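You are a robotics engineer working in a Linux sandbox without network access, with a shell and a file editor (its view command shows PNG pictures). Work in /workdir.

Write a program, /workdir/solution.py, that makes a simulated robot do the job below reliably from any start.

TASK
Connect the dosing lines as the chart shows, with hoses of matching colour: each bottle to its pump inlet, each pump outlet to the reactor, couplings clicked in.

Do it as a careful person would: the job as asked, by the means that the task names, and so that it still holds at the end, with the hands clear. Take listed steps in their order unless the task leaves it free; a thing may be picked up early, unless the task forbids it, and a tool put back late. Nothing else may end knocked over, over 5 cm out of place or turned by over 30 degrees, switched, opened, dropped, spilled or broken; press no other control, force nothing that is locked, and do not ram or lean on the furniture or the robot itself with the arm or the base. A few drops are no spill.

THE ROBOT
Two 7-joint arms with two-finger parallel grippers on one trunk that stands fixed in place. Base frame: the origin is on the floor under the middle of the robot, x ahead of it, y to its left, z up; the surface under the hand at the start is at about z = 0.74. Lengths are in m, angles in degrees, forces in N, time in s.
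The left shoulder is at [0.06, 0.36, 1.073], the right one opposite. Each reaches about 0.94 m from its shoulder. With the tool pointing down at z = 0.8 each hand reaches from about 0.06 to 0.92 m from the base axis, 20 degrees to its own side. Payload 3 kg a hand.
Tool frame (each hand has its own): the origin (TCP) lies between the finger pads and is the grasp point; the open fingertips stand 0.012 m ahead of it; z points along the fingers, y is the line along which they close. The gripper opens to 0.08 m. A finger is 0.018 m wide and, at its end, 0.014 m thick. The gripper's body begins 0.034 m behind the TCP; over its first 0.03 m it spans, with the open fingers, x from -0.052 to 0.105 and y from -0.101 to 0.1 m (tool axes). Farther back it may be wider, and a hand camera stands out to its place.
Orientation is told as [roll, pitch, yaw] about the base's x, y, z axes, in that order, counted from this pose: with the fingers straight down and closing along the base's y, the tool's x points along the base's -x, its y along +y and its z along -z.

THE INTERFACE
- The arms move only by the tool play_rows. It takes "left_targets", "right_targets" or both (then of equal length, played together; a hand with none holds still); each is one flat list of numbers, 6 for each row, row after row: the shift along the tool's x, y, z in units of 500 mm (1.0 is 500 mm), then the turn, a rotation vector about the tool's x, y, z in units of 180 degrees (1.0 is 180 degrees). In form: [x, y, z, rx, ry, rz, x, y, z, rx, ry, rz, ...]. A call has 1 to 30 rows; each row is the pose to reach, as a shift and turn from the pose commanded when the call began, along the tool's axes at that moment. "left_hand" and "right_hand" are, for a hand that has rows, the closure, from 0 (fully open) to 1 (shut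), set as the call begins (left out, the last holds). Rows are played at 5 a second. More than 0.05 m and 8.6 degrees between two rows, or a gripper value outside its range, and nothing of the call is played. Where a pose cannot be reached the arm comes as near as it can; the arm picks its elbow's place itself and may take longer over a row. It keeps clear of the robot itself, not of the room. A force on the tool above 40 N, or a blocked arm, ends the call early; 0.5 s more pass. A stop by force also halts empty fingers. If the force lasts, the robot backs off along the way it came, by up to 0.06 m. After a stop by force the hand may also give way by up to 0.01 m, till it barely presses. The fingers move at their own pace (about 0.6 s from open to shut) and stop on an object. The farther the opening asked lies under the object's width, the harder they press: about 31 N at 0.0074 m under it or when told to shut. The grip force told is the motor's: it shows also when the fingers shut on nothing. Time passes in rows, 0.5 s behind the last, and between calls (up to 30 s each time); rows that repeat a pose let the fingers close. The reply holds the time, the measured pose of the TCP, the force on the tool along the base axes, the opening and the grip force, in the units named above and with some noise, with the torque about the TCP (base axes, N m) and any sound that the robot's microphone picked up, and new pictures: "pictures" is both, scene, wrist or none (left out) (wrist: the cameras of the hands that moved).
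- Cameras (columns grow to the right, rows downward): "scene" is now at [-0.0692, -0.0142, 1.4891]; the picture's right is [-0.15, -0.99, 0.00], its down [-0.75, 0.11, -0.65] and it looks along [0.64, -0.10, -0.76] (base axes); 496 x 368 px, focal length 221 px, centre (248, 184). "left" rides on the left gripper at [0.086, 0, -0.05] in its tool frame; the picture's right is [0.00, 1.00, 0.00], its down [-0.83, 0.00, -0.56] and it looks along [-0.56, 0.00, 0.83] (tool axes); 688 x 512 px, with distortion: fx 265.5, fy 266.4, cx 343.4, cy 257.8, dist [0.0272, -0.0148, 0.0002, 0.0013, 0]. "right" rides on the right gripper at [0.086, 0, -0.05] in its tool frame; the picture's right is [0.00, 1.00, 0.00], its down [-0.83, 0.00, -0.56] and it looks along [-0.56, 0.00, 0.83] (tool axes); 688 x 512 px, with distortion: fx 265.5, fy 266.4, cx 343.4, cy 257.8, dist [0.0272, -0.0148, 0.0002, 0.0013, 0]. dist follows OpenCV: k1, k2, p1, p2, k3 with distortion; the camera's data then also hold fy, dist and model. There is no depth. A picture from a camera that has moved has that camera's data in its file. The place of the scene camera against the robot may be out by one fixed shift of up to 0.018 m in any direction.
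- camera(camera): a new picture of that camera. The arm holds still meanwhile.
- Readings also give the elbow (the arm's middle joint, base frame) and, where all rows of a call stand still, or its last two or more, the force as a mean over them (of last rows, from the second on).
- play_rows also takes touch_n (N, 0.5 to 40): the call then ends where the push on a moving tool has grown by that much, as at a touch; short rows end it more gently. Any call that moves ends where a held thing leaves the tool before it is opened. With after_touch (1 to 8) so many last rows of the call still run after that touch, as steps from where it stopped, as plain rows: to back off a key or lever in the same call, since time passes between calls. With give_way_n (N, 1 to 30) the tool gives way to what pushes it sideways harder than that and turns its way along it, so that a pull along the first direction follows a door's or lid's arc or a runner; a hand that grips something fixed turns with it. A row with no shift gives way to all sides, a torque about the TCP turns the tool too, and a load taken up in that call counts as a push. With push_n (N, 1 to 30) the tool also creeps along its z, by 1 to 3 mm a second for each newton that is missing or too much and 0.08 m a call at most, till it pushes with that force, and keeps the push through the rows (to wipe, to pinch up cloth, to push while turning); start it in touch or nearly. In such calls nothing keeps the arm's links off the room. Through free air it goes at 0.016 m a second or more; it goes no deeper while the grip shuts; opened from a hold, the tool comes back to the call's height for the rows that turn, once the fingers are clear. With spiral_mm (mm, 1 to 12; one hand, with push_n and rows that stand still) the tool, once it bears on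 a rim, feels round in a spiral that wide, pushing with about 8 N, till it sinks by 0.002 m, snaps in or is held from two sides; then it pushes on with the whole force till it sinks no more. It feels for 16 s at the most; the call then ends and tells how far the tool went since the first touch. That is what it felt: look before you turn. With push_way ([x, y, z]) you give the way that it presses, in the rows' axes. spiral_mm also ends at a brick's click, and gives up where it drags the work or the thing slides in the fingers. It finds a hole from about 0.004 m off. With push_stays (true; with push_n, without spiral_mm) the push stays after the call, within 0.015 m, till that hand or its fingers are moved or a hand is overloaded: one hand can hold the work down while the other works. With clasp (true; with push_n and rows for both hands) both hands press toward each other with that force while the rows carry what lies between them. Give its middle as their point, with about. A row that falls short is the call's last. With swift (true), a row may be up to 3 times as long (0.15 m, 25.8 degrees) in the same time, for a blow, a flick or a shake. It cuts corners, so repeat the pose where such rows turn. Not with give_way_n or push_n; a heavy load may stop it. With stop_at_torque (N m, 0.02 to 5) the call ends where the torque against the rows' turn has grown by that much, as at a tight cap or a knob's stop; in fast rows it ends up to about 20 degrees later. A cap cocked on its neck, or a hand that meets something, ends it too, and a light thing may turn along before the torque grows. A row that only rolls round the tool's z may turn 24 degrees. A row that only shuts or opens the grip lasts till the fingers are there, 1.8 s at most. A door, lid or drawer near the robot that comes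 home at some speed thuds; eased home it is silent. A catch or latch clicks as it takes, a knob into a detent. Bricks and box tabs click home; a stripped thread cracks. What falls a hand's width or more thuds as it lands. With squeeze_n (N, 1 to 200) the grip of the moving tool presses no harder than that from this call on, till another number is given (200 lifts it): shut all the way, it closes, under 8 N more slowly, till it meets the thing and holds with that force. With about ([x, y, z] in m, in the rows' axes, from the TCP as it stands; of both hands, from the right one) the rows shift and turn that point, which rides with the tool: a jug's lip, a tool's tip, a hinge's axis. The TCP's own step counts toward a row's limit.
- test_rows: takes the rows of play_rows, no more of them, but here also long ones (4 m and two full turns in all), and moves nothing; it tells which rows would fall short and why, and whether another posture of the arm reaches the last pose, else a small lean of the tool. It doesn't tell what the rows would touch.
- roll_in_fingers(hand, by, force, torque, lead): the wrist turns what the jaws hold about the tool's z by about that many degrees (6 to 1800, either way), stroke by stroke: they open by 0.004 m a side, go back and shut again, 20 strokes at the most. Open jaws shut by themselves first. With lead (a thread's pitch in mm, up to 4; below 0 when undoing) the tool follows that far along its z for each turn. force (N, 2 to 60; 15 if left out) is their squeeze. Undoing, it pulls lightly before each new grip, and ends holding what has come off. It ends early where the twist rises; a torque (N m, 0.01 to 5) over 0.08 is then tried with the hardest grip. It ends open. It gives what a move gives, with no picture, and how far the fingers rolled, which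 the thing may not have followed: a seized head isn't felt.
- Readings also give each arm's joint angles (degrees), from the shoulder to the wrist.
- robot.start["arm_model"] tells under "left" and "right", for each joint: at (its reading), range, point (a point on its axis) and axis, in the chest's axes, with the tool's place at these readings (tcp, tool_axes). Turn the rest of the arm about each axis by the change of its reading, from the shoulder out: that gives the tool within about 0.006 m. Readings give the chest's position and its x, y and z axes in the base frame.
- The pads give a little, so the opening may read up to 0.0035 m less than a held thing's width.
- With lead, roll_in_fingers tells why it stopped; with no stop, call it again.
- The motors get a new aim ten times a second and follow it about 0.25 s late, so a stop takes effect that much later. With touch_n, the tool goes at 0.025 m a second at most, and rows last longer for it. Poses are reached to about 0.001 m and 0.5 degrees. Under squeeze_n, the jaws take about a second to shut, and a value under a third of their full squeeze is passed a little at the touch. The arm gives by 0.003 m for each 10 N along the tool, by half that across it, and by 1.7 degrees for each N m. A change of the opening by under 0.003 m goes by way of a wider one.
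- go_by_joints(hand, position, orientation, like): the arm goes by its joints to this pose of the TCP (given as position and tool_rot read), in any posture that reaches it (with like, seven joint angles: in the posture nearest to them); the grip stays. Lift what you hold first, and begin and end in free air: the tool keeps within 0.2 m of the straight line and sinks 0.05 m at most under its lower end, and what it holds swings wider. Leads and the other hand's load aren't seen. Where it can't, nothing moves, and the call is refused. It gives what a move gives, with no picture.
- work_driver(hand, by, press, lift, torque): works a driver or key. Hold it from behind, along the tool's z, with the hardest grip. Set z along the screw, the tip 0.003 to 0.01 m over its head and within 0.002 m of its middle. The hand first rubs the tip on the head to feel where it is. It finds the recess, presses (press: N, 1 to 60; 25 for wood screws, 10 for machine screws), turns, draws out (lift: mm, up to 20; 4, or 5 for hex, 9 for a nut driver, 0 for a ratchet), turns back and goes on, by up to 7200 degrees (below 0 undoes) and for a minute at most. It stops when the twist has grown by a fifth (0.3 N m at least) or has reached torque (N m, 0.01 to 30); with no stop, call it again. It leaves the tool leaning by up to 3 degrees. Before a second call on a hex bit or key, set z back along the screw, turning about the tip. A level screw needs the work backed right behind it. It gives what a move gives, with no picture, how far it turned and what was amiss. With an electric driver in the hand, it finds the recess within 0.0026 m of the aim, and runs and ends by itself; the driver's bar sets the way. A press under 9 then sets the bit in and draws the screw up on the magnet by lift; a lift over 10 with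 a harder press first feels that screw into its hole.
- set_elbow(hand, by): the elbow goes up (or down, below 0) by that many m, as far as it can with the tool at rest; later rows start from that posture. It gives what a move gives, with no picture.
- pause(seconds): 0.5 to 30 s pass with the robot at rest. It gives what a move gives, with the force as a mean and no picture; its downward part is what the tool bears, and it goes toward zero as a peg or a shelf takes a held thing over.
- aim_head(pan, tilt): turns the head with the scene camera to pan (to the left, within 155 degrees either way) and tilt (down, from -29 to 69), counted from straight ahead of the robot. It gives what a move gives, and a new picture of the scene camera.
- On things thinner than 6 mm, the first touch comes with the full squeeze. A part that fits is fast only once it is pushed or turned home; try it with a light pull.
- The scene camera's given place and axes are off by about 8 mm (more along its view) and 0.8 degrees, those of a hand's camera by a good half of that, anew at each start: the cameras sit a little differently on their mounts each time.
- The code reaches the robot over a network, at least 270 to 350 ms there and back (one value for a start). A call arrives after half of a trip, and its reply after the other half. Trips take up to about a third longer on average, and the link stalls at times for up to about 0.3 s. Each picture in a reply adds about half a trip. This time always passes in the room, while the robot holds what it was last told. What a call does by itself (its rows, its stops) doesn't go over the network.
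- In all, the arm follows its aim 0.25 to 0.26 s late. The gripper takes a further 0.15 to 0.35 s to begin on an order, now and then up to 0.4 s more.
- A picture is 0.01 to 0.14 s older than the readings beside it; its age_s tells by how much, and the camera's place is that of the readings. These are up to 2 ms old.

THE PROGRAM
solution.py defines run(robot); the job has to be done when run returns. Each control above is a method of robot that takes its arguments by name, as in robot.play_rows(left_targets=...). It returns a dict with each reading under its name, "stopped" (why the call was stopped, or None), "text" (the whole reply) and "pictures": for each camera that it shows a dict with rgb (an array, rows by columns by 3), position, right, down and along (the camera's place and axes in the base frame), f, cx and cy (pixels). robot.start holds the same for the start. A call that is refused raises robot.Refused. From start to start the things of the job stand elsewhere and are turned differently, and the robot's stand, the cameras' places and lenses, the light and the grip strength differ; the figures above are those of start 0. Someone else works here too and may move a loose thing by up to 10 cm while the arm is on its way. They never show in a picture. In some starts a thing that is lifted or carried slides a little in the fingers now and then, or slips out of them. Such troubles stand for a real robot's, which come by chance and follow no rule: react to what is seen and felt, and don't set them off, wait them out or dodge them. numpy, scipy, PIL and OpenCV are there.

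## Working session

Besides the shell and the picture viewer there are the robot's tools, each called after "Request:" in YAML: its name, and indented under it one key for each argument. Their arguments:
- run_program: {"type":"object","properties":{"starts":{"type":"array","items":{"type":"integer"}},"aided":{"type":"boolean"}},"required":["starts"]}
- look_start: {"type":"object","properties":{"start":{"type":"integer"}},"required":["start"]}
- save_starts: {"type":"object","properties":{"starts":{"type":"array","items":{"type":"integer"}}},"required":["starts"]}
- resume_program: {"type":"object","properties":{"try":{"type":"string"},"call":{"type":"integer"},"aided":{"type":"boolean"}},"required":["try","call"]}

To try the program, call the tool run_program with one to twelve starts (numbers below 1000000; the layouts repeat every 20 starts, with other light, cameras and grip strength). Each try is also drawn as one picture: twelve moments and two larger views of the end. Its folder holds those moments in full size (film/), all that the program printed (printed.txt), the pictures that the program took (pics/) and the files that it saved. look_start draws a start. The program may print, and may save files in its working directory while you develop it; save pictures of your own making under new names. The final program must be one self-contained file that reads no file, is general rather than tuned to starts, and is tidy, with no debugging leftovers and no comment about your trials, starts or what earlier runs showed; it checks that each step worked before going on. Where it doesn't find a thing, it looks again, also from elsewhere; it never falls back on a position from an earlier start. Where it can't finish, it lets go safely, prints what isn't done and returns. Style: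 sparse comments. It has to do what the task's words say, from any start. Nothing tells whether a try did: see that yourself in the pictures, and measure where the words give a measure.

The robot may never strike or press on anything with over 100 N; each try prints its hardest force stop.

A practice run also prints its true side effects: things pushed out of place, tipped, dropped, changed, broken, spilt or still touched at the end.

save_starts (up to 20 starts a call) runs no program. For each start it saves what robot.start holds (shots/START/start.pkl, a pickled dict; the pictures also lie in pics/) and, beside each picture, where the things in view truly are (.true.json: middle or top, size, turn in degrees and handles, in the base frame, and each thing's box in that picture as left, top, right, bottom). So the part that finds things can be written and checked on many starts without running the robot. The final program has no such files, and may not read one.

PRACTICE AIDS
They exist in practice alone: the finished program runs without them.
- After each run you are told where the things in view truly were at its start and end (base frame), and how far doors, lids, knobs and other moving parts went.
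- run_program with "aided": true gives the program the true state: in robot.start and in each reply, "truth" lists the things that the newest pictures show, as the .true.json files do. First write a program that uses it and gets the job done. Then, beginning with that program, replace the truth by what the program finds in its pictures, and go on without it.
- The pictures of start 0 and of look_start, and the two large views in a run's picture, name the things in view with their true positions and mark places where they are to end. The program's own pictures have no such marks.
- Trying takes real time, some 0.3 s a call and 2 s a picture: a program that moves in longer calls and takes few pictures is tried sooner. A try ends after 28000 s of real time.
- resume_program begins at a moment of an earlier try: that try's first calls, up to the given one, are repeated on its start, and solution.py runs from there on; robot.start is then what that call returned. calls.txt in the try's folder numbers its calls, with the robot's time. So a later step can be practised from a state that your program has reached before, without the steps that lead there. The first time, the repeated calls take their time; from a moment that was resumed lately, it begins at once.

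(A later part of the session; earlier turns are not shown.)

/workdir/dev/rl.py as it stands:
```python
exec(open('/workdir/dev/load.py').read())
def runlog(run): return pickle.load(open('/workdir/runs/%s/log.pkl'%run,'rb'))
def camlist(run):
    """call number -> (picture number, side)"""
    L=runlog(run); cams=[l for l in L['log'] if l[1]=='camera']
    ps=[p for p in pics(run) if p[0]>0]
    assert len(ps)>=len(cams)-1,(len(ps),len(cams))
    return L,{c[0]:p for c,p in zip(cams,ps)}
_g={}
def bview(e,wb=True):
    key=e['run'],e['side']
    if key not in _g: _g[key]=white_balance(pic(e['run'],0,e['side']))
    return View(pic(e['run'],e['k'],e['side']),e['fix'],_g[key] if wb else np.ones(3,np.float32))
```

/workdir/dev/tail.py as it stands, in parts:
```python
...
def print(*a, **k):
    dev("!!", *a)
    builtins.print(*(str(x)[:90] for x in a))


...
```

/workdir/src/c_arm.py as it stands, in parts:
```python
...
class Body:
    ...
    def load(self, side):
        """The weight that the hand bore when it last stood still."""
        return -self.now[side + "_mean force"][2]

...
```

Request:
run_program:
  starts: [6,8,9,11,12,13,14,19,10]
  aided: true

```text
start 6: the program ran to its end; ended at 945 s after 465 calls; force stops 0; side effects: none; picture: runs/026_start6/film.png
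truly, at the start (base frame, m): red hose middle [0.303, 0.195, 0.75]; red coupling middle [0.303, 0.375, 0.754], turned 135.0 degrees; red coupling middle [0.303, 0.015, 0.754], turned 132.0 degrees; yellow hose middle [0.35, 0.195, 0.75]; yellow coupling middle [0.35, 0.375, 0.754], turned 135.0 degrees; yellow coupling middle [0.35, 0.015, 0.754], turned 132.0 degrees; blue hose middle [0.397, 0.195, 0.75]; blue coupling middle [0.397, 0.375, 0.754], turned 135.0 degrees; blue coupling middle [0.397, 0.015, 0.754], turned 132.0 degrees; yellow hose middle [0.294, -0.269, 0.75]; yellow coupling middle [0.3, -0.089, 0.754], turned 133.0 degrees; yellow coupling middle [0.287, -0.449, 0.754], turned 130.0 degrees; blue hose middle [0.34, -0.27, 0.75]; blue coupling middle [0.347, -0.09, 0.754], turned 133.0 degrees; blue coupling middle [0.334, -0.45, 0.754], turned 130.0 degrees; red hose middle [0.387, -0.272, 0.75]
truly, at the end (base frame, m): red hose middle [0.541, -0.122, 0.948]; red coupling middle [0.485, -0.075, 0.859], turned -30.0 degrees; red coupling middle [0.563, -0.203, 0.859], turned -93.0 degrees; yellow hose middle [0.574, -0.104, 0.944]; yellow coupling middle [0.539, -0.075, 0.86], turned -15.0 degrees; yellow coupling middle [0.536, -0.153, 0.859], turned -77.0 degrees; blue hose middle [0.572, 0.09, 0.918]; blue coupling middle [0.473, 0.135, 0.86], turned -100.0 degrees; blue coupling middle [0.593, 0.015, 0.859], turned -151.0 degrees; yellow hose middle [0.591, 0.076, 0.95]; yellow coupling middle [0.597, 0.135, 0.86], turned -102.0 degrees; blue hose middle [0.548, -0.122, 0.947]; blue coupling middle [0.593, -0.075, 0.859], turned -49.0 degrees; blue coupling middle [0.506, -0.202, 0.859], turned -96.0 degrees; red hose middle [0.52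, 0.063, 0.953]; red coupling middle [0.535, 0.135, 0.86], turned -93.0 degrees
a held thing left the tool
the right hand has lost its coupling
a held thing left the tool
DONE [2, 2, 2, 2, 2, 2]

start 8: the program ran to its end; ended at 1020 s after 516 calls; force stops 0; side effects: none; picture: runs/026_start8/film.png
truly, at the start (base frame, m): red hose middle [0.289, 0.058, 0.75]; red coupling middle [0.291, 0.238, 0.754], turned 134.0 degrees; red coupling middle [0.288, -0.122, 0.754], turned 132.0 degrees; yellow hose middle [0.336, 0.057, 0.75]; yellow coupling middle [0.338, 0.237, 0.754], turned 134.0 degrees; yellow coupling middle [0.335, -0.123, 0.754], turned 132.0 degrees; blue hose middle [0.383, 0.057, 0.75]; blue coupling middle [0.385, 0.237, 0.754], turned 134.0 degrees; blue coupling middle [0.382, -0.123, 0.754], turned 132.0 degrees; yellow hose middle [0.291, -0.414, 0.75]; yellow coupling middle [0.293, -0.234, 0.754], turned 134.0 degrees; blue hose middle [0.338, -0.415, 0.75]; blue coupling middle [0.34, -0.235, 0.754], turned 134.0 degrees; red hose middle [0.385, -0.415, 0.75]; red coupling middle [0.387, -0.235, 0.754], turned 134.0 degrees; red coupling middle [0.382, -0.595, 0.754], turned 131.0 degrees
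truly, at the end (base frame, m): red hose middle [0.52, -0.079, 0.953]; red coupling middle [0.535, -0.011, 0.86], turned -125.0 degrees; red coupling middle [0.486, -0.133, 0.859], turned -139.0 degrees; yellow hose middle [0.441, -0.07, 0.817]; yellow coupling middle [0.401, -0.033, 0.756], turned -78.0 degrees; yellow coupling middle [0.409, -0.199, 0.761], turned -60.0 degrees; blue hose middle [0.576, -0.052, 0.909]; blue coupling middle [0.473, -0.012, 0.86], turned -118.0 degrees; blue coupling middle [0.594, -0.131, 0.859], turned -151.0 degrees; yellow hose middle [0.59, -0.068, 0.95]; yellow coupling middle [0.597, -0.01, 0.86], turned -105.0 degrees; yellow coupling middle [0.54, -0.131, 0.859], turned -136.0 degrees; blue hose middle [0.588, -0.299, 0.934]; blue coupling middle [0.596, -0.22, 0.859], turned -25.0 degrees; blue coupling middle [0.511, -0.348, 0.859], turned -90.0 degrees; red hose middle [0.551, -0.286, 0.947]
the left hand has lost its coupling
a held thing left the tool
no hose found that can be gripped
no hose found that can be gripped
no hose found that can be gripped
no hose found that can be gripped
no hose found that can be gripped
no hose found that can be gripped
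no hose found that can be gripped
no hose found that can be gripped
the left hand has lost its coupling
DONE [2, 2, 2, 0, 2, 2]

start 9: the program ran to its end; ended at 873 s after 426 calls; force stops 0; side effects: none; picture: runs/026_start9/film.png
truly, at the start (base frame, m): red hose middle [0.287, 0.247, 0.75]; red coupling middle [0.283, 0.427, 0.754], turned 136.0 degrees; red coupling middle [0.291, 0.067, 0.754], turned 134.0 degrees; yellow hose middle [0.334, 0.248, 0.75]; yellow coupling middle [0.33, 0.428, 0.754], turned 136.0 degrees; yellow coupling middle [0.338, 0.068, 0.754], turned 134.0 degrees; blue hose middle [0.381, 0.249, 0.75]; blue coupling middle [0.377, 0.429, 0.754], turned 136.0 degrees; blue coupling middle [0.385, 0.069, 0.754], turned 134.0 degrees; yellow hose middle [0.303, -0.205, 0.75]; yellow coupling middle [0.303, -0.025, 0.754], turned 135.0 degrees; yellow coupling middle [0.303, -0.385, 0.754], turned 132.0 degrees; blue hose middle [0.35, -0.205, 0.75]; blue coupling middle [0.35, -0.025, 0.754], turned 135.0 degrees; blue coupling middle [0.35, -0.385, 0.754], turned 132.0 degrees; red hose middle [0.397, -0.205, 0.75]
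truly, at the end (base frame, m): red hose middle [0.533, 0.117, 0.948]; red coupling middle [0.535, 0.185, 0.86], turned -153.0 degrees; red coupling middle [0.485, 0.066, 0.859], turned 127.0 degrees; yellow hose middle [0.585, 0.105, 0.948]; yellow coupling middle [0.597, 0.186, 0.86], turned 82.0 degrees; blue hose middle [0.562, 0.137, 0.937]; blue coupling middle [0.473, 0.185, 0.86], turned -105.0 degrees; blue coupling middle [0.593, 0.065, 0.859], turned -156.0 degrees; yellow hose middle [0.537, -0.054, 0.957]; yellow coupling middle [0.535, -0.102, 0.859], turned -52.0 degrees; blue hose middle [0.55, -0.072, 0.949]; blue coupling middle [0.593, -0.025, 0.859], turned -28.0 degrees; blue coupling middle [0.507, -0.152, 0.859], turned -91.0 degrees; red hose middle [0.535, -0.096, 0.948]; red coupling middle [0.485, -0.025, 0.859], turned -53.0 degrees; red coupling middle [0.564, -0.152, 0.859], turned -79.0 degrees
a held thing left the tool
the fingers missed the hose
a held thing left the tool
a held thing left the tool
DONE [2, 2, 2, 2, 2, 2]

start 11: the program ran to its end; ended at 884 s after 430 calls; force stops 0; side effects: none; picture: runs/026_start11/film.png
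truly, at the start (base frame, m): red hose middle [0.296, 0.281, 0.75]; red coupling middle [0.293, 0.461, 0.754], turned 136.0 degrees; red coupling middle [0.299, 0.101, 0.754], turned 133.0 degrees; yellow hose middle [0.343, 0.281, 0.75]; yellow coupling middle [0.34, 0.461, 0.754], turned 136.0 degrees; yellow coupling middle [0.346, 0.101, 0.754], turned 133.0 degrees; blue hose middle [0.39, 0.282, 0.75]; blue coupling middle [0.387, 0.462, 0.754], turned 136.0 degrees; blue coupling middle [0.393, 0.102, 0.754], turned 133.0 degrees; yellow hose middle [0.278, -0.184, 0.75]; yellow coupling middle [0.279, -0.004, 0.754], turned 135.0 degrees; yellow coupling middle [0.278, -0.364, 0.754], turned 132.0 degrees; blue hose middle [0.325, -0.184, 0.75]; blue coupling middle [0.326, -0.004, 0.754], turned 135.0 degrees; blue coupling middle [0.325, -0.364, 0.754], turned 132.0 degrees; red hose middle [0.372, -0.184, 0.75]
truly, at the end (base frame, m): red hose middle [0.534, -0.099, 0.952]; red coupling middle [0.491, -0.027, 0.859], turned -43.0 degrees; red coupling middle [0.567, -0.156, 0.859], turned -70.0 degrees; yellow hose middle [0.599, 0.094, 0.942]; yellow coupling middle [0.547, 0.062, 0.859], turned 35.0 degrees; yellow coupling middle [0.608, 0.181, 0.86], turned 92.0 degrees; blue hose middle [0.547, -0.072, 0.947]; blue coupling middle [0.599, -0.029, 0.859], turned -45.0 degrees; blue coupling middle [0.509, -0.155, 0.859], turned -87.0 degrees; yellow hose middle [0.535, -0.052, 0.955]; yellow coupling middle [0.539, -0.106, 0.859], turned -52.0 degrees; blue hose middle [0.587, 0.138, 0.9]; blue coupling middle [0.484, 0.183, 0.86], turned -104.0 degrees; blue coupling middle [0.601, 0.061, 0.859], turned -165.0 degrees; red hose middle [0.564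, 0.104, 0.929]; red coupling middle [0.546, 0.182, 0.86], turned -84.0 degrees
a held thing left the tool
a held thing left the tool
a held thing left the tool
DONE [2, 2, 2, 2, 2, 2]

start 12: the program ran to its end; ended at 859 s after 424 calls; force stops 0; side effects: none; picture: runs/026_start12/film.png
truly, at the start (base frame, m): red hose middle [0.303, 0.247, 0.75]; red coupling middle [0.3, 0.427, 0.754], turned 135.0 degrees; red coupling middle [0.305, 0.067, 0.754], turned 133.0 degrees; yellow hose middle [0.35, 0.248, 0.75]; yellow coupling middle [0.347, 0.428, 0.754], turned 135.0 degrees; yellow coupling middle [0.352, 0.068, 0.754], turned 133.0 degrees; blue hose middle [0.397, 0.248, 0.75]; blue coupling middle [0.394, 0.428, 0.754], turned 135.0 degrees; blue coupling middle [0.399, 0.068, 0.754], turned 133.0 degrees; yellow hose middle [0.3, -0.209, 0.75]; yellow coupling middle [0.296, -0.029, 0.754], turned 136.0 degrees; yellow coupling middle [0.305, -0.389, 0.754], turned 134.0 degrees; blue hose middle [0.347, -0.208, 0.75]; blue coupling middle [0.343, -0.028, 0.754], turned 136.0 degrees; blue coupling middle [0.352, -0.388, 0.754], turned 134.0 degrees; red hose middle [0.394, -0.207, 0.75]
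truly, at the end (base frame, m): red hose middle [0.518, 0.116, 0.954]; red coupling middle [0.535, 0.185, 0.86], turned -89.0 degrees; red coupling middle [0.485, 0.065, 0.859], turned -122.0 degrees; yellow hose middle [0.593, 0.12, 0.949]; yellow coupling middle [0.597, 0.185, 0.86], turned -101.0 degrees; blue hose middle [0.552, -0.072, 0.949]; blue coupling middle [0.593, -0.025, 0.859], turned -43.0 degrees; blue coupling middle [0.506, -0.151, 0.859], turned -92.0 degrees; yellow hose middle [0.539, -0.055, 0.957]; yellow coupling middle [0.539, -0.025, 0.859], turned -56.0 degrees; yellow coupling middle [0.535, -0.102, 0.859], turned -52.0 degrees; blue hose middle [0.572, 0.14, 0.92]; blue coupling middle [0.473, 0.186, 0.86], turned -106.0 degrees; blue coupling middle [0.593, 0.065, 0.859], turned -156.0 degrees; red hose middle [0.536, -0.093, 0.949]; red coupling middle [0.485, -0.025, 0.859], turned -43.0 degrees
a held thing left the tool
a held thing left the tool
go_by_joints was refused: it found no way there; nothing moved
go_by_joints was refused: it found no way there; nothing moved
go_by_joints was refused: it found no way there; nothing moved
a move fell short
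a move fell short
a held thing left the tool
the fingers missed the hose
DONE [2, 2, 2, 2, 2, 2]

start 13: the program ran to its end; ended at 1011 s after 483 calls; force stops 0; side effects: none; picture: runs/026_start13/film.png
truly, at the start (base frame, m): red hose middle [0.294, 0.204, 0.75]; red coupling middle [0.298, 0.384, 0.754], turned 133.0 degrees; red coupling middle [0.289, 0.024, 0.754], turned 131.0 degrees; yellow hose middle [0.341, 0.203, 0.75]; yellow coupling middle [0.345, 0.383, 0.754], turned 133.0 degrees; yellow coupling middle [0.336, 0.023, 0.754], turned 131.0 degrees; blue hose middle [0.388, 0.201, 0.75]; blue coupling middle [0.392, 0.381, 0.754], turned 133.0 degrees; blue coupling middle [0.383, 0.021, 0.754], turned 131.0 degrees; yellow hose middle [0.291, -0.275, 0.75]; yellow coupling middle [0.287, -0.095, 0.754], turned 136.0 degrees; yellow coupling middle [0.294, -0.455, 0.754], turned 133.0 degrees; blue hose middle [0.338, -0.275, 0.75]; blue coupling middle [0.334, -0.095, 0.754], turned 136.0 degrees; blue coupling middle [0.341, -0.455, 0.754], turned 133.0 degrees; red hose middle [0.385, -0.274, 0.75]
truly, at the end (base frame, m): red hose middle [0.512, -0.129, 0.95]; red coupling middle [0.564, -0.202, 0.859], turned 148.0 degrees; red coupling middle [0.485, -0.075, 0.859], turned -168.0 degrees; yellow hose middle [0.58, -0.12, 0.937]; yellow coupling middle [0.535, -0.153, 0.859], turned 137.0 degrees; yellow coupling middle [0.539, -0.075, 0.859], turned 161.0 degrees; blue hose middle [0.573, 0.091, 0.917]; blue coupling middle [0.473, 0.135, 0.86], turned -105.0 degrees; blue coupling middle [0.593, 0.015, 0.859], turned -149.0 degrees; yellow hose middle [0.591, 0.076, 0.95]; yellow coupling middle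 [0.597, 0.136, 0.86], turned -84.0 degrees; yellow coupling middle [0.539, 0.015, 0.859], turned -141.0 degrees; blue hose middle [0.582, -0.137, 0.889]; blue coupling middle [0.593, -0.075, 0.859], turned -28.0 degrees; blue coupling middle [0.507, -0.202, 0.859], turned -78.0 degrees; red hose middle [0.52, 0.063, 0.953]
a held thing left the tool
no click
the hose does not lie where it was seen
the right hand has lost its coupling
a held thing left the tool
DONE [2, 2, 2, 2, 2, 2]

start 14: the program ran to its end; ended at 1034 s after 513 calls; force stops 0; side effects: none; picture: runs/026_start14/film.png
truly, at the start (base frame, m): red hose middle [0.291, 0.1, 0.75]; red coupling middle [0.283, 0.28, 0.754], turned 137.0 degrees; red coupling middle [0.299, -0.08, 0.754], turned 135.0 degrees; yellow hose middle [0.338, 0.102, 0.75]; yellow coupling middle [0.33, 0.282, 0.754], turned 137.0 degrees; yellow coupling middle [0.346, -0.078, 0.754], turned 135.0 degrees; blue hose middle [0.385, 0.104, 0.75]; blue coupling middle [0.377, 0.284, 0.754], turned 137.0 degrees; blue coupling middle [0.393, -0.075, 0.754], turned 135.0 degrees; yellow hose middle [0.297, -0.38, 0.75]; yellow coupling middle [0.293, -0.2, 0.754], turned 136.0 degrees; yellow coupling middle [0.3, -0.56, 0.754], turned 133.0 degrees; blue hose middle [0.344, -0.379, 0.75]; blue coupling middle [0.34, -0.199, 0.754], turned 136.0 degrees; blue coupling middle [0.347, -0.559, 0.754], turned 133.0 degrees; red hose middle [0.391, -0.378, 0.75]
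truly, at the end (base frame, m): red hose middle [0.529, -0.055, 0.944]; red coupling middle [0.533, 0.015, 0.86], turned -131.0 degrees; red coupling middle [0.483, -0.105, 0.859], turned -132.0 degrees; yellow hose middle [0.435, -0.045, 0.807]; yellow coupling middle [0.407, -0.051, 0.754], turned -15.0 degrees; yellow coupling middle [0.417, -0.17, 0.763], turned -60.0 degrees; blue hose middle [0.575, -0.027, 0.913]; blue coupling middle [0.471, 0.015, 0.865], turned -108.0 degrees; blue coupling middle [0.591, -0.106, 0.859], turned -152.0 degrees; yellow hose middle [0.585, -0.043, 0.951]; yellow coupling middle [0.595, 0.015, 0.86], turned -101.0 degrees; blue hose middle [0.551, -0.246, 0.95]; blue coupling middle [0.591, -0.195, 0.859], turned -38.0 degrees; blue coupling middle [0.504, -0.323, 0.859], turned -90.0 degrees; red hose middle [0.537, -0.261, 0.951]; red coupling middle [0.561, -0.323, 0.859], turned -91.0 degrees
the left hand has lost its coupling
The blue line on the left of the pump holds fast, but no click was heard.
a held thing left the tool
no hose found that can be gripped
no hose found that can be gripped
no hose found that can be gripped
no hose found that can be gripped
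no hose found that can be gripped
no hose found that can be gripped
no hose found that can be gripped
no hose found that can be gripped
the left hand has lost its coupling
DONE [2, 2, 2, 0, 2, 2]

start 19: the program ran to its end; ended at 875 s after 421 calls; force stops 0; side effects: none; picture: runs/026_start19/film.png
truly, at the start (base frame, m): red hose middle [0.284, 0.26, 0.75]; red coupling middle [0.281, 0.44, 0.754], turned 136.0 degrees; red coupling middle [0.287, 0.08, 0.754], turned 133.0 degrees; yellow hose middle [0.331, 0.26, 0.75]; yellow coupling middle [0.328, 0.44, 0.754], turned 136.0 degrees; yellow coupling middle [0.334, 0.08, 0.754], turned 133.0 degrees; blue hose middle [0.378, 0.261, 0.75]; blue coupling middle [0.375, 0.441, 0.754], turned 136.0 degrees; blue coupling middle [0.381, 0.081, 0.754], turned 133.0 degrees; yellow hose middle [0.288, -0.221, 0.75]; yellow coupling middle [0.29, -0.041, 0.754], turned 134.0 degrees; yellow coupling middle [0.287, -0.401, 0.754], turned 132.0 degrees; blue hose middle [0.335, -0.222, 0.75]; blue coupling middle [0.337, -0.042, 0.754], turned 134.0 degrees; blue coupling middle [0.334, -0.402, 0.754], turned 132.0 degrees; red hose middle [0.382, -0.222, 0.75]
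truly, at the end (base frame, m): red hose middle [0.514, 0.12, 0.955]; red coupling middle [0.535, 0.185, 0.86], turned -94.0 degrees; red coupling middle [0.485, 0.065, 0.859], turned -156.0 degrees; yellow hose middle [0.587, 0.107, 0.948]; yellow coupling middle [0.598, 0.185, 0.86], turned 76.0 degrees; blue hose middle [0.562, 0.139, 0.933]; blue coupling middle [0.473, 0.185, 0.86], turned -114.0 degrees; blue coupling middle [0.593, 0.065, 0.859], turned -115.0 degrees; yellow hose middle [0.531, -0.052, 0.956]; yellow coupling middle [0.539, -0.025, 0.859], turned -39.0 degrees; yellow coupling middle [0.535, -0.103, 0.859], turned -53.0 degrees; blue hose middle [0.545, -0.07, 0.948]; blue coupling middle [0.593, -0.025, 0.859], turned -51.0 degrees; blue coupling middle [0.507, -0.152, 0.859], turned -91.0 degrees; red hose middle [0.531, -0.098, 0.952]; red coupling middle [0.485, -0.025, 0.859], turned -48.0 degrees
a held thing left the tool
a held thing left the tool
a held thing left the tool
the fingers missed the hose
DONE [2, 2, 2, 2, 2, 2]

start 10: the program ran to its end; ended at 878 s after 427 calls; force stops 0; side effects: none; picture: runs/026_start10/film.png
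truly, at the start (base frame, m): red hose middle [0.301, 0.095, 0.75]; red coupling middle [0.295, 0.274, 0.754], turned 137.0 degrees; red coupling middle [0.308, -0.085, 0.754], turned 134.0 degrees; yellow hose middle [0.348, 0.096, 0.75]; yellow coupling middle [0.342, 0.276, 0.754], turned 137.0 degrees; yellow coupling middle [0.355, -0.084, 0.754], turned 134.0 degrees; blue hose middle [0.395, 0.098, 0.75]; blue coupling middle [0.389, 0.278, 0.754], turned 137.0 degrees; blue coupling middle [0.402, -0.082, 0.754], turned 134.0 degrees; yellow hose middle [0.303, -0.355, 0.75]; yellow coupling middle [0.303, -0.175, 0.754], turned 135.0 degrees; yellow coupling middle [0.303, -0.535, 0.754], turned 132.0 degrees; blue hose middle [0.35, -0.355, 0.75]; blue coupling middle [0.35, -0.175, 0.754], turned 135.0 degrees; blue coupling middle [0.35, -0.535, 0.754], turned 132.0 degrees; red hose middle [0.397, -0.355, 0.75]
truly, at the end (base frame, m): red hose middle [0.538, -0.233, 0.952]; red coupling middle [0.49, -0.169, 0.859], turned -22.0 degrees; red coupling middle [0.568, -0.297, 0.859], turned -70.0 degrees; yellow hose middle [0.603, -0.018, 0.946]; yellow coupling middle [0.604, 0.04, 0.86], turned -103.0 degrees; yellow coupling middle [0.545, -0.08, 0.859], turned -137.0 degrees; blue hose middle [0.578, -0.005, 0.917]; blue coupling middle [0.48, 0.041, 0.86], turned -100.0 degrees; blue coupling middle [0.599, -0.08, 0.859], turned -110.0 degrees; yellow hose middle [0.54, -0.194, 0.956]; yellow coupling middle [0.54, -0.247, 0.859], turned -51.0 degrees; blue hose middle [0.548, -0.217, 0.949]; blue coupling middle [0.598, -0.17, 0.859], turned -39.0 degrees; blue coupling middle [0.511, -0.296, 0.859], turned -82.0 degrees; red hose middle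 [0.533, -0.041, 0.948]; red coupling middle [0.542, 0.041, 0.86], turned -94.0 degrees
a held thing left the tool
a held thing left the tool
a held thing left the tool
DONE [2, 2, 2, 2, 2, 2]
```

```bash
cd /workdir; grep -B14 -A2 "holds fast" runs/026_start14/dev.txt | cut -c1-215; echo; grep -B8 -A8 "no click" runs/026_start13/dev.txt | cut -c1-215; python3 - <<'EOF'
import pickle,re
L=pickle.load(open('/workdir/runs/026_start14/log.pkl','rb'))
last=None
for n,c,w,now,st in L['log']:
    t=[(x['centre'],x.get('tilt')) for x in now['truth'] if x['name']=='blue coupling' and abs(x['centre'][0]-0.471)<0.015 and abs(x['centre'][1]-0.015)<0.02 and x['centre'][2]<0.9]
    if t and t!=last: print(n,w,t); last=t
print([p for c,p in L['ports'] if c=='blue'])
EOF
```

```text
    held #98 right s 0.0257 out 0.0086 slant 43.0 err [ 0.1  0.4 -1.9] true tilt 1 q [0.77] seen 0.0088 42.8
  #99 208.6 push_in r [ 0.584 -0.11   0.897] q[  83   30  -51  126  134   13 -110] F[0 1 0] g0.0146   
  #100 213.0 push_in/press r [ 0.583 -0.109  0.877] q[  83   34  -52  126  138   16 -112] F[0 1 1] g0.0146 snap SANK [[-0.0001, 0.0001, -0.0087]]
  #101 214.8 push_in/press r [ 0.583 -0.109  0.877] q[  84   34  -52  126  138   16 -112] F[-2  1 17] g0.0146   
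  #102 217.7 plug/leave r [ 0.583 -0.109  0.877] q[  84   34  -52  126  138   16 -112] F[0 0 0] g0.0318   
  #103 219.5 leave r [ 0.538 -0.13   0.921] q[  93   21  -60  134  138    9 -118] F[0 0 0] g0.0318   
  #104 222.6 leave r [ 0.502 -0.191  1.131] q[  76  -47  -54  145  138    5 -118] F[0 0 0] g0.0318   
  #105 224.4 plug l [0.468 0.045 0.924] q[  80    7  -48  141   90   39 -129] F[-1  0  0] g0.0155   
    held #106 left s 0.0256 out 0.0116 slant 46.8 err [-0.8 -0.7 -1.2] true tilt 11 q [0.54] seen 0.0122 47.3
  #107 227.1 push_in l [0.469 0.026 0.898] q[  79   14  -45  138   97   42 -132] F[1 1 0] g0.0155   
  #108 233.8 push_in/press l [0.47  0.029 0.884] q[  77   17  -44  138  100   44 -135] F[-1 -1  3] g0.0155  SANK [[-0.0006, 0.004, -0.0064]]
  #109 236.0 push_in l [0.47  0.029 0.897] q[  77   14  -44  139   98   43 -133] F[ 1  2 -1] g0.0155   
  #110 254.3 push_in/press l [0.469 0.029 0.884] q[  72   16  -39  138  100   43 -136] F[ 0 -2  8] g0.0154   [[-0.0002, 0.0, -0.0011]]
  #111 271.3 push_in/press l [0.469 0.028 0.883] q[  69   15  -35  138  101   42 -136] F[ 1 -1 10] g0.0154   [[-0.0003, -0.0005, -0.0006]]
!! The blue line on the left of the pump holds fast, but no click was heard.
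  #112 273.8 plug/leave l [0.469 0.028 0.883] q[  69   15  -35  138  100   42 -136] F[ 1 -1  1] g0.0315   
  #113 275.4 leave l [0.464 0.076 0.925] q[  67    3  -38  144   84   39 -129] F[ 0 -1  0] g0.0315   

  #207 415.6 plug/leave r [0.532 0.01  0.877] q[  84   32  -40  119  140    9 -117] F[0 0 0] g0.0317   
  #208 417.5 leave r [ 0.492 -0.021  0.922] q[  91   19  -46  128  141    4 -123] F[1 0 0] g0.0317   
  #209 419.9 leave r [ 0.462 -0.084  1.13 ] q[  83  -34  -44  141  138    1 -119] F[ 0  0 -1] g0.0317   
  #210 421.7 plug l [0.595 0.166 0.923] q[  54   20  -45  126   77   57 -128] F[1 0 0] g0.0154   
    held #211 left s 0.0258 out 0.0093 slant 43.7 err [-0.1  1.3 -1.5] true tilt 2 q [0.79] seen 0.0092 43.8
  #212 424.4 push_in l [0.595 0.142 0.9  ] q[  55   25  -43  125   82   57 -130] F[0 0 0] g0.0154   
  #213 442.4 push_in/press l [0.592 0.138 0.891] q[  52   25  -40  124   82   57 -132] F[4 0 8] g0.0144   [[-0.0031, -0.0048, -0.0002]]
  #214 444.4 push_in l [0.59  0.137 0.895] q[  53   24  -40  125   81   56 -131] F[-1  0  0] g0.0144   
!! no click
  #215 445.8 plug l [0.595 0.164 0.922] q[  52   20  -43  126   76   57 -128] F[1 0 0] g0.0144   
    held #216 left s 0.0252 out 0.0086 slant 44.1 err [-0.4  1.1 -1.1] true tilt 7 q [0.68] seen 0.0080 44.3
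  #217 448.5 push_in l [0.596 0.144 0.898] q[  51   24  -40  124   81   56 -130] F[0 0 0] g0.0144   
  #218 467.2 push_in/press l [0.594 0.138 0.88 ] q[  49   25  -36  124   83   55 -132] F[4 2 6] g0.0144   [[-0.0029, -0.0048, -0.0043]]
  #219 473.5 push_in/press l [0.597 0.14  0.878] q[  47   26  -35  124   84   56 -133] F[ 0 -1  1] g0.0143 snap SANK [[0.0026, 0.0019, -0.0024]]
  #220 475.3 push_in/press l [0.598 0.142 0.877] q[  46   26  -35  124   85   56 -134] F[-2  3 18] g0.0143   
  #221 477.9 plug/leave l [0.598 0.142 0.878] q[  46   26  -35  124   85   56 -134] F[-1  0  1] g0.0318   
  #222 479.7 leave l [0.59  0.191 0.92 ] q[  46   18  -39  127   73   57 -129] F[0 0 0] g0.0318   
107 ['push_in'] [([0.47, 0.015, 0.88], 11)]
108 ['press', 'push_in'] [([0.471, 0.018, 0.866], 12)]
109 ['push_in'] [([0.47, 0.018, 0.879], 11)]
110 ['press', 'push_in'] [([0.47, 0.018, 0.865], 10)]
111 ['press', 'push_in'] [([0.47, 0.018, 0.865], 9)]
112 ['leave', 'plug'] [([0.471, 0.015, 0.865], 3)]
242 ['push_in'] [([0.471, 0.015, 0.865], 2)]
[array([ 0.59065899, -0.10549468,  0.85139   ]), array([0.47075373, 0.01478082, 0.85239041]), array([ 0.59046446, -0.19552949,  0.85147813]), array([ 0.50369425, -0.32201862,  0.8514858 ])]
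```

```bash
cd /workdir && grep -E "held #|FAULT|sight #" runs/026_start14/dev.txt | sed -n '1,30p' | cut -c1-170 | tail -17; echo; for r in 021 025 026; do echo $r; grep -h "held #" runs/${r}_start*/dev.txt | grep -o "true tilt [0-9]*" | awk '{print $3}' | sort -n | uniq -c | tr '\n' ';' | tr -s ' '; echo; done; python3 dev/t44.py '02[156]' | cut -c1-200
```

```text
    sight #87 [ 0.4096 -0.0602  1.0351] tilt 0.0 err [-1.4  2.8 -1.9] true tilt 10 q 0.92
    sight #89 [ 0.4096 -0.0634  1.0349] tilt 0.0 err [-1.4  0.6 -1.1] true tilt 10 q 0.92
    held #92 left s 0.0260 out 0.0098 slant 45.5 err [-0.8  1.2 -1.7] true tilt 10 q [0.51] seen 0.0100 46.2
    held #94 left s 0.0259 out 0.0106 slant 46.0 err [-0.7 -0.2 -1.7] true tilt 11 q [0.53] seen 0.0109 46.3
    held #95 right s 0.0252 out 0.0085 slant 43.4 err [ 0.   0.  -1.5] true tilt 1 q [0.74] seen 0.0085 43.3
    held #98 right s 0.0257 out 0.0086 slant 43.0 err [ 0.1  0.4 -1.9] true tilt 1 q [0.77] seen 0.0088 42.8
    held #106 left s 0.0256 out 0.0116 slant 46.8 err [-0.8 -0.7 -1.2] true tilt 11 q [0.54] seen 0.0122 47.3
    sight #131 [0.3997 0.0511 1.0475] tilt 0.0 err [ 0.7  2.1 -1.5] true tilt 0 q 0.94
    sight #133 [0.3996 0.0503 1.0473] tilt 0.0 err [ 0.6  0.3 -1.7] true tilt 0 q 0.94
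    sight #135 [0.3994 0.0511 1.047 ] tilt 0.0 err [ 0.4  1.1 -2. ] true tilt 0 q 0.91
    held #137 right s 0.0244 out 0.0087 slant 43.9 err [ 0.   0.6 -1.3] true tilt 0 q [0.63] seen 0.0086 43.8
    sight #144 [ 0.3986 -0.0492  1.0435] tilt 0.0 err [-0.4  1.8 -1.5] true tilt 2 q 0.99
    sight #146 [ 0.3988 -0.0502  1.0435] tilt 0.0 err [-0.2  0.8 -1.5] true tilt 2 q 0.98
    sight #148 [ 0.4    -0.0538  1.0415] tilt 0.0 err [ 1.  -1.8 -1.5] true tilt 2 q 0.87
    held #151 left s 0.0263 out 0.0086 slant 43.8 err [-0.4  1.4 -1.6] true tilt 2 q [0.64] seen 0.0090 43.8
    held #153 left s 0.0262 out 0.0090 slant 43.6 err [-0.2  0.6 -1.1] true tilt 2 q [0.63] seen 0.0093 43.5
    held #154 right s 0.0244 out 0.0086 slant 43.2 err [-0.   0.4 -1.8] true tilt 0 q [0.63] seen 0.0088 42.7

021
 98 0; 104 1; 95 2; 64 3; 7 4; 2 5; 1 6; 1 7; 66 90;
025
 97 0; 139 1; 110 2; 54 3; 7 4; 5 5; 2 7; 1 8; 1 21; 1 22; 1 23; 1 26; 1 30; 2 31; 1 32; 3 33; 1 35; 1 36; 1 37; 1 53; 63 90;
026
 62 0; 110 1; 71 2; 57 3; 4 4; 4 5; 1 6; 1 7; 1 8; 1 10; 3 11; 1 20; 2 22; 1 23; 1 31; 1 36; 2 37; 38 90;
021_start1 232 ('yellow', 'left', 'pump') [ 3.  -0.2 -1.  -0.2  2.  -5.1 -0.4] [1.0, -0.6, 0.3] 165
021_start14 70 ('blue', 'left', 'outer') [-0.7  2.2  0.3  0.2  2.   2.4 -3.2] [-0.3, 0.2, -0.4] 95
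021_start14 227 ('yellow', 'right', 'pump') [ 1.6 -0.6 -0.4  0.4  3.  -3.3  0.6] [-0.2, -0.1, 1.3] 165
021_start23 128 ('blue', 'left', 'outer') [-2.3  2.   0.7  0.   2.   3.8  3.3] [0.4, -0.9, -0.1] 95
021_start23 133 ('blue', 'left', 'outer') [-1.3  0.   0.7  0.   5.   3.3  1.8] [-0.6, 0.6, 0.6] 95
021_start24 180 ('yellow', 'left', 'outer') [ 1.9 -1.5 -0.1  0.5  2.  -0.6  4.2] [0.6, -0.1, 0.2] 95
021_start27 126 ('blue', 'right', 'outer') [-1.  -1.3 -1.  -0.3  3.   3.1 -1.4] [-0.1, 0.7, -0.1] 85
021_start27 179 ('yellow', 'left', 'outer') [-1.2 -2.5 -1.2  0.5  2.   0.4  3.7] [0.5, 0.0, -0.5] 95
021_start27 236 ('yellow', 'right', 'pump') [ 1.3 -1.1 -0.7 -0.1  1.  -2.8  1.5] [-0.1, 0.5, 0.3] 165
021_start27 346 ('red', 'right', 'pump') [ 1.3  0.3 -0.7  0.3  0.  -3.1 -0.6] [-0.3, 0.7, 0.1] 165
021_start27 353 ('red', 'right', 'outer') [-0.3  2.3 -0.3 -0.7  3.   0.7 -3.9] [-0.8, -0.8, 0.1] 95
021_start31 127 ('blue', 'left', 'outer') [ 1.3 -2.1 -0.7 -0.1  2.  -0.7  4. ] [0.1, 0.1, -0.2] 95
021_start31 174 ('yellow', 'right', 'pump') [ 0.9 -1.6 -0.1  0.4  3.  -2.6  2.7] [0.1, 0.6, 0.4] 145
021_start31 229 ('yellow', 'left', 'pump') [ 1.9  1.4 -0.1  0.4  2.  -4.2 -1. ] [-0.4, -0.1, -0.2] 165
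021_start33 181 ('yellow', 'left', 'outer') [ 0.4 -2.9 -0.6  0.1  2.  -6.   3.8] [-0.4, 0.2, -0.3] 95
021_start33 186 ('yellow', 'left', 'outer') [ 0.4 -2.9 -0.6  0.1  6.   0.   4.4] [0.5, -0.2, -0.1] 95
021_start35 64 ('blue', 'left', 'pump') [ 1.8  1.4 -0.2 -0.6  2.  -2.7 -2.6] [0.0, 0.2, 0.8] 155
021_start35 340 ('red', 'right', 'outer') [-0.   2.1 -1.  -0.9  2.  -0.9 -3. ] [0.1, -0.9, -0.2] 95
021_start36 227 ('yellow', 'right', 'pump') [ 1.1 -1.8  0.1  0.2  2.  -2.9  2.5] [0.7, -0.9, 0.1] 160
021_start37 120 ('blue', 'right', 'pump') [ 2.7 -1.3 -0.3  0.7  3.  -2.8  2.8] [0.4, -0.1, 0.7] 160
021_start37 191 ('yellow', 'left', 'outer') [-1.3  0.7 -0.3 -0.3  1.   3.9 -1. ] [-0.5, 0.4, 0.6] 95
021_start37 237 ('yellow', 'right', 'pump') [ 1.7 -1.3 -0.3 -0.3  2.  -3.3 -0.1] [-0.3, 0.5, -0.2] 165
021_start39 128 ('blue', 'left', 'outer') [-1.  -3.5 -0.  -0.5  3.  -2.9  3. ] [0.4, -0.8, -0.5] 95
021_start39 181 ('yellow', 'right', 'pump') [ 1.7 -1.4 -0.3 -0.4  3.  -3.4  2.2] [-0.6, 0.2, -0.7] 145
025_start10 161 ('blue', 'right', 'pump') [ 1.3 -1.4 -0.7 -0.4  2.  -3.1  1.1] [0.0, -0.2, 0.2] 160
025_start16 224 ('yellow', 'left', 'outer') [-1.4 -1.6  0.6 -0.6  3.   1.2  4.6] [0.0, 1.0, -0.5] 95
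025_start17 216 ('yellow', 'left', 'outer') [ 0.2 -0.3  0.2  0.7  1.   3.5 -4.4] [-0.4, 0.8, 0.2] 95
025_start18 137 ('blue', 'left', 'pump') [ 2.9  1.9 -0.1 -0.1  1.  -5.8 -1.8] [-1.1, 0.6, -0.5] 160
025_start2 110 ('blue', 'left', 'outer') [-0.6 -1.6  0.4  0.4  6.   0.8  2.9] [0.5, 0.3, -0.5] 95
025_start7 278 ('yellow', 'right', 'pump') [-0.5 -0.3 -0.5 -0.3  2.   3.1 -1. ] [-1.1, -0.2, 0.4] 165
026_start10 153 ('blue', 'right', 'outer') [-0.1 -2.7 -0.1 -0.7  1.  -1.2  2.9] [-0.3, 0.0, -0.1] 85
026_start13 213 ('yellow', 'left', 'outer') [-1.1 -2.9 -0.1  1.1  2.  -3.1 -4.8] [0.3, 0.4, -0.5] 95
026_start13 218 ('yellow', 'left', 'outer') [-0.1  0.1 -0.1  1.1  6.  -2.9 -4.8] [-0.3, -0.2, -0.1] 95
026_start14 108 ('blue', 'left', 'outer') [-0.8  0.2  0.2  0.2 11.  -0.6  4. ] [0.6, 0.7, 0.0] 95
('blue', 'left', 'outer') 34 aim [-0.5 -0.1] [0.9 1.3] port [-0.   0.1] [0.4 0.4] tilt 2.1 11.0 travel 1.5
('blue', 'left', 'pump') 35 aim [-0.4  0. ] [1.1 1. ] port [-0.1 -0.2] [0.4 0.4] tilt 1.3 5.0 travel 0.7
('blue', 'right', 'outer') 32 aim [-0.  -0.6] [0.9 0.9] port [-0.2 -0.4] [0.5 0.4] tilt 1.1 3.0 travel 1.0
('blue', 'right', 'pump') 32 aim [-0.1 -0. ] [1.1 0.8] port [-0.2 -0. ] [0.4 0.4] tilt 1.6 3.0 travel 0.8
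('red', 'left', 'outer') 15 aim [-0.2  0.6] [0.5 1. ] port [ 0.1 -0.1] [0.6 0.3] tilt 1.3 5.0 travel 0.7
('red', 'left', 'pump') 16 aim [-0.   0.2] [0.9 0.7] port [-0.1 -0.1] [0.6 0.5] tilt 1.8 3.0 travel 0.9
('red', 'right', 'outer') 18 aim [-0.1 -0.1] [0.8 1.5] port [-0.3 -0.6] [0.5 0.5] tilt 1.7 3.0 travel 1.0
('red', 'right', 'pump') 19 aim [-0.2  0. ] [0.9 0.8] port [-0.3 -0.1] [0.3 0.3] tilt 1.1 3.0 travel 1.0
('yellow', 'left', 'outer') 35 aim [-0.1 -0.8] [1.  1.2] port [-0.   0.1] [0.5 0.4] tilt 1.9 6.0 travel 2.0
('yellow', 'left', 'pump') 34 aim [-0.4  0. ] [1.  0.7] port [-0.2 -0.2] [0.5 0.3] tilt 1.0 3.0 travel 0.7
('yellow', 'right', 'outer') 31 aim [ 0.1 -0.2] [0.8 1. ] port [-0.1 -0.6] [0.6 0.4] tilt 1.3 5.0 travel 0.8
('yellow', 'right', 'pump') 35 aim [ 0.4 -0.7] [1.1 0.9] port [-0.2 -0.1] [0.4 0.3] tilt 1.9 3.0 travel 1.5
```

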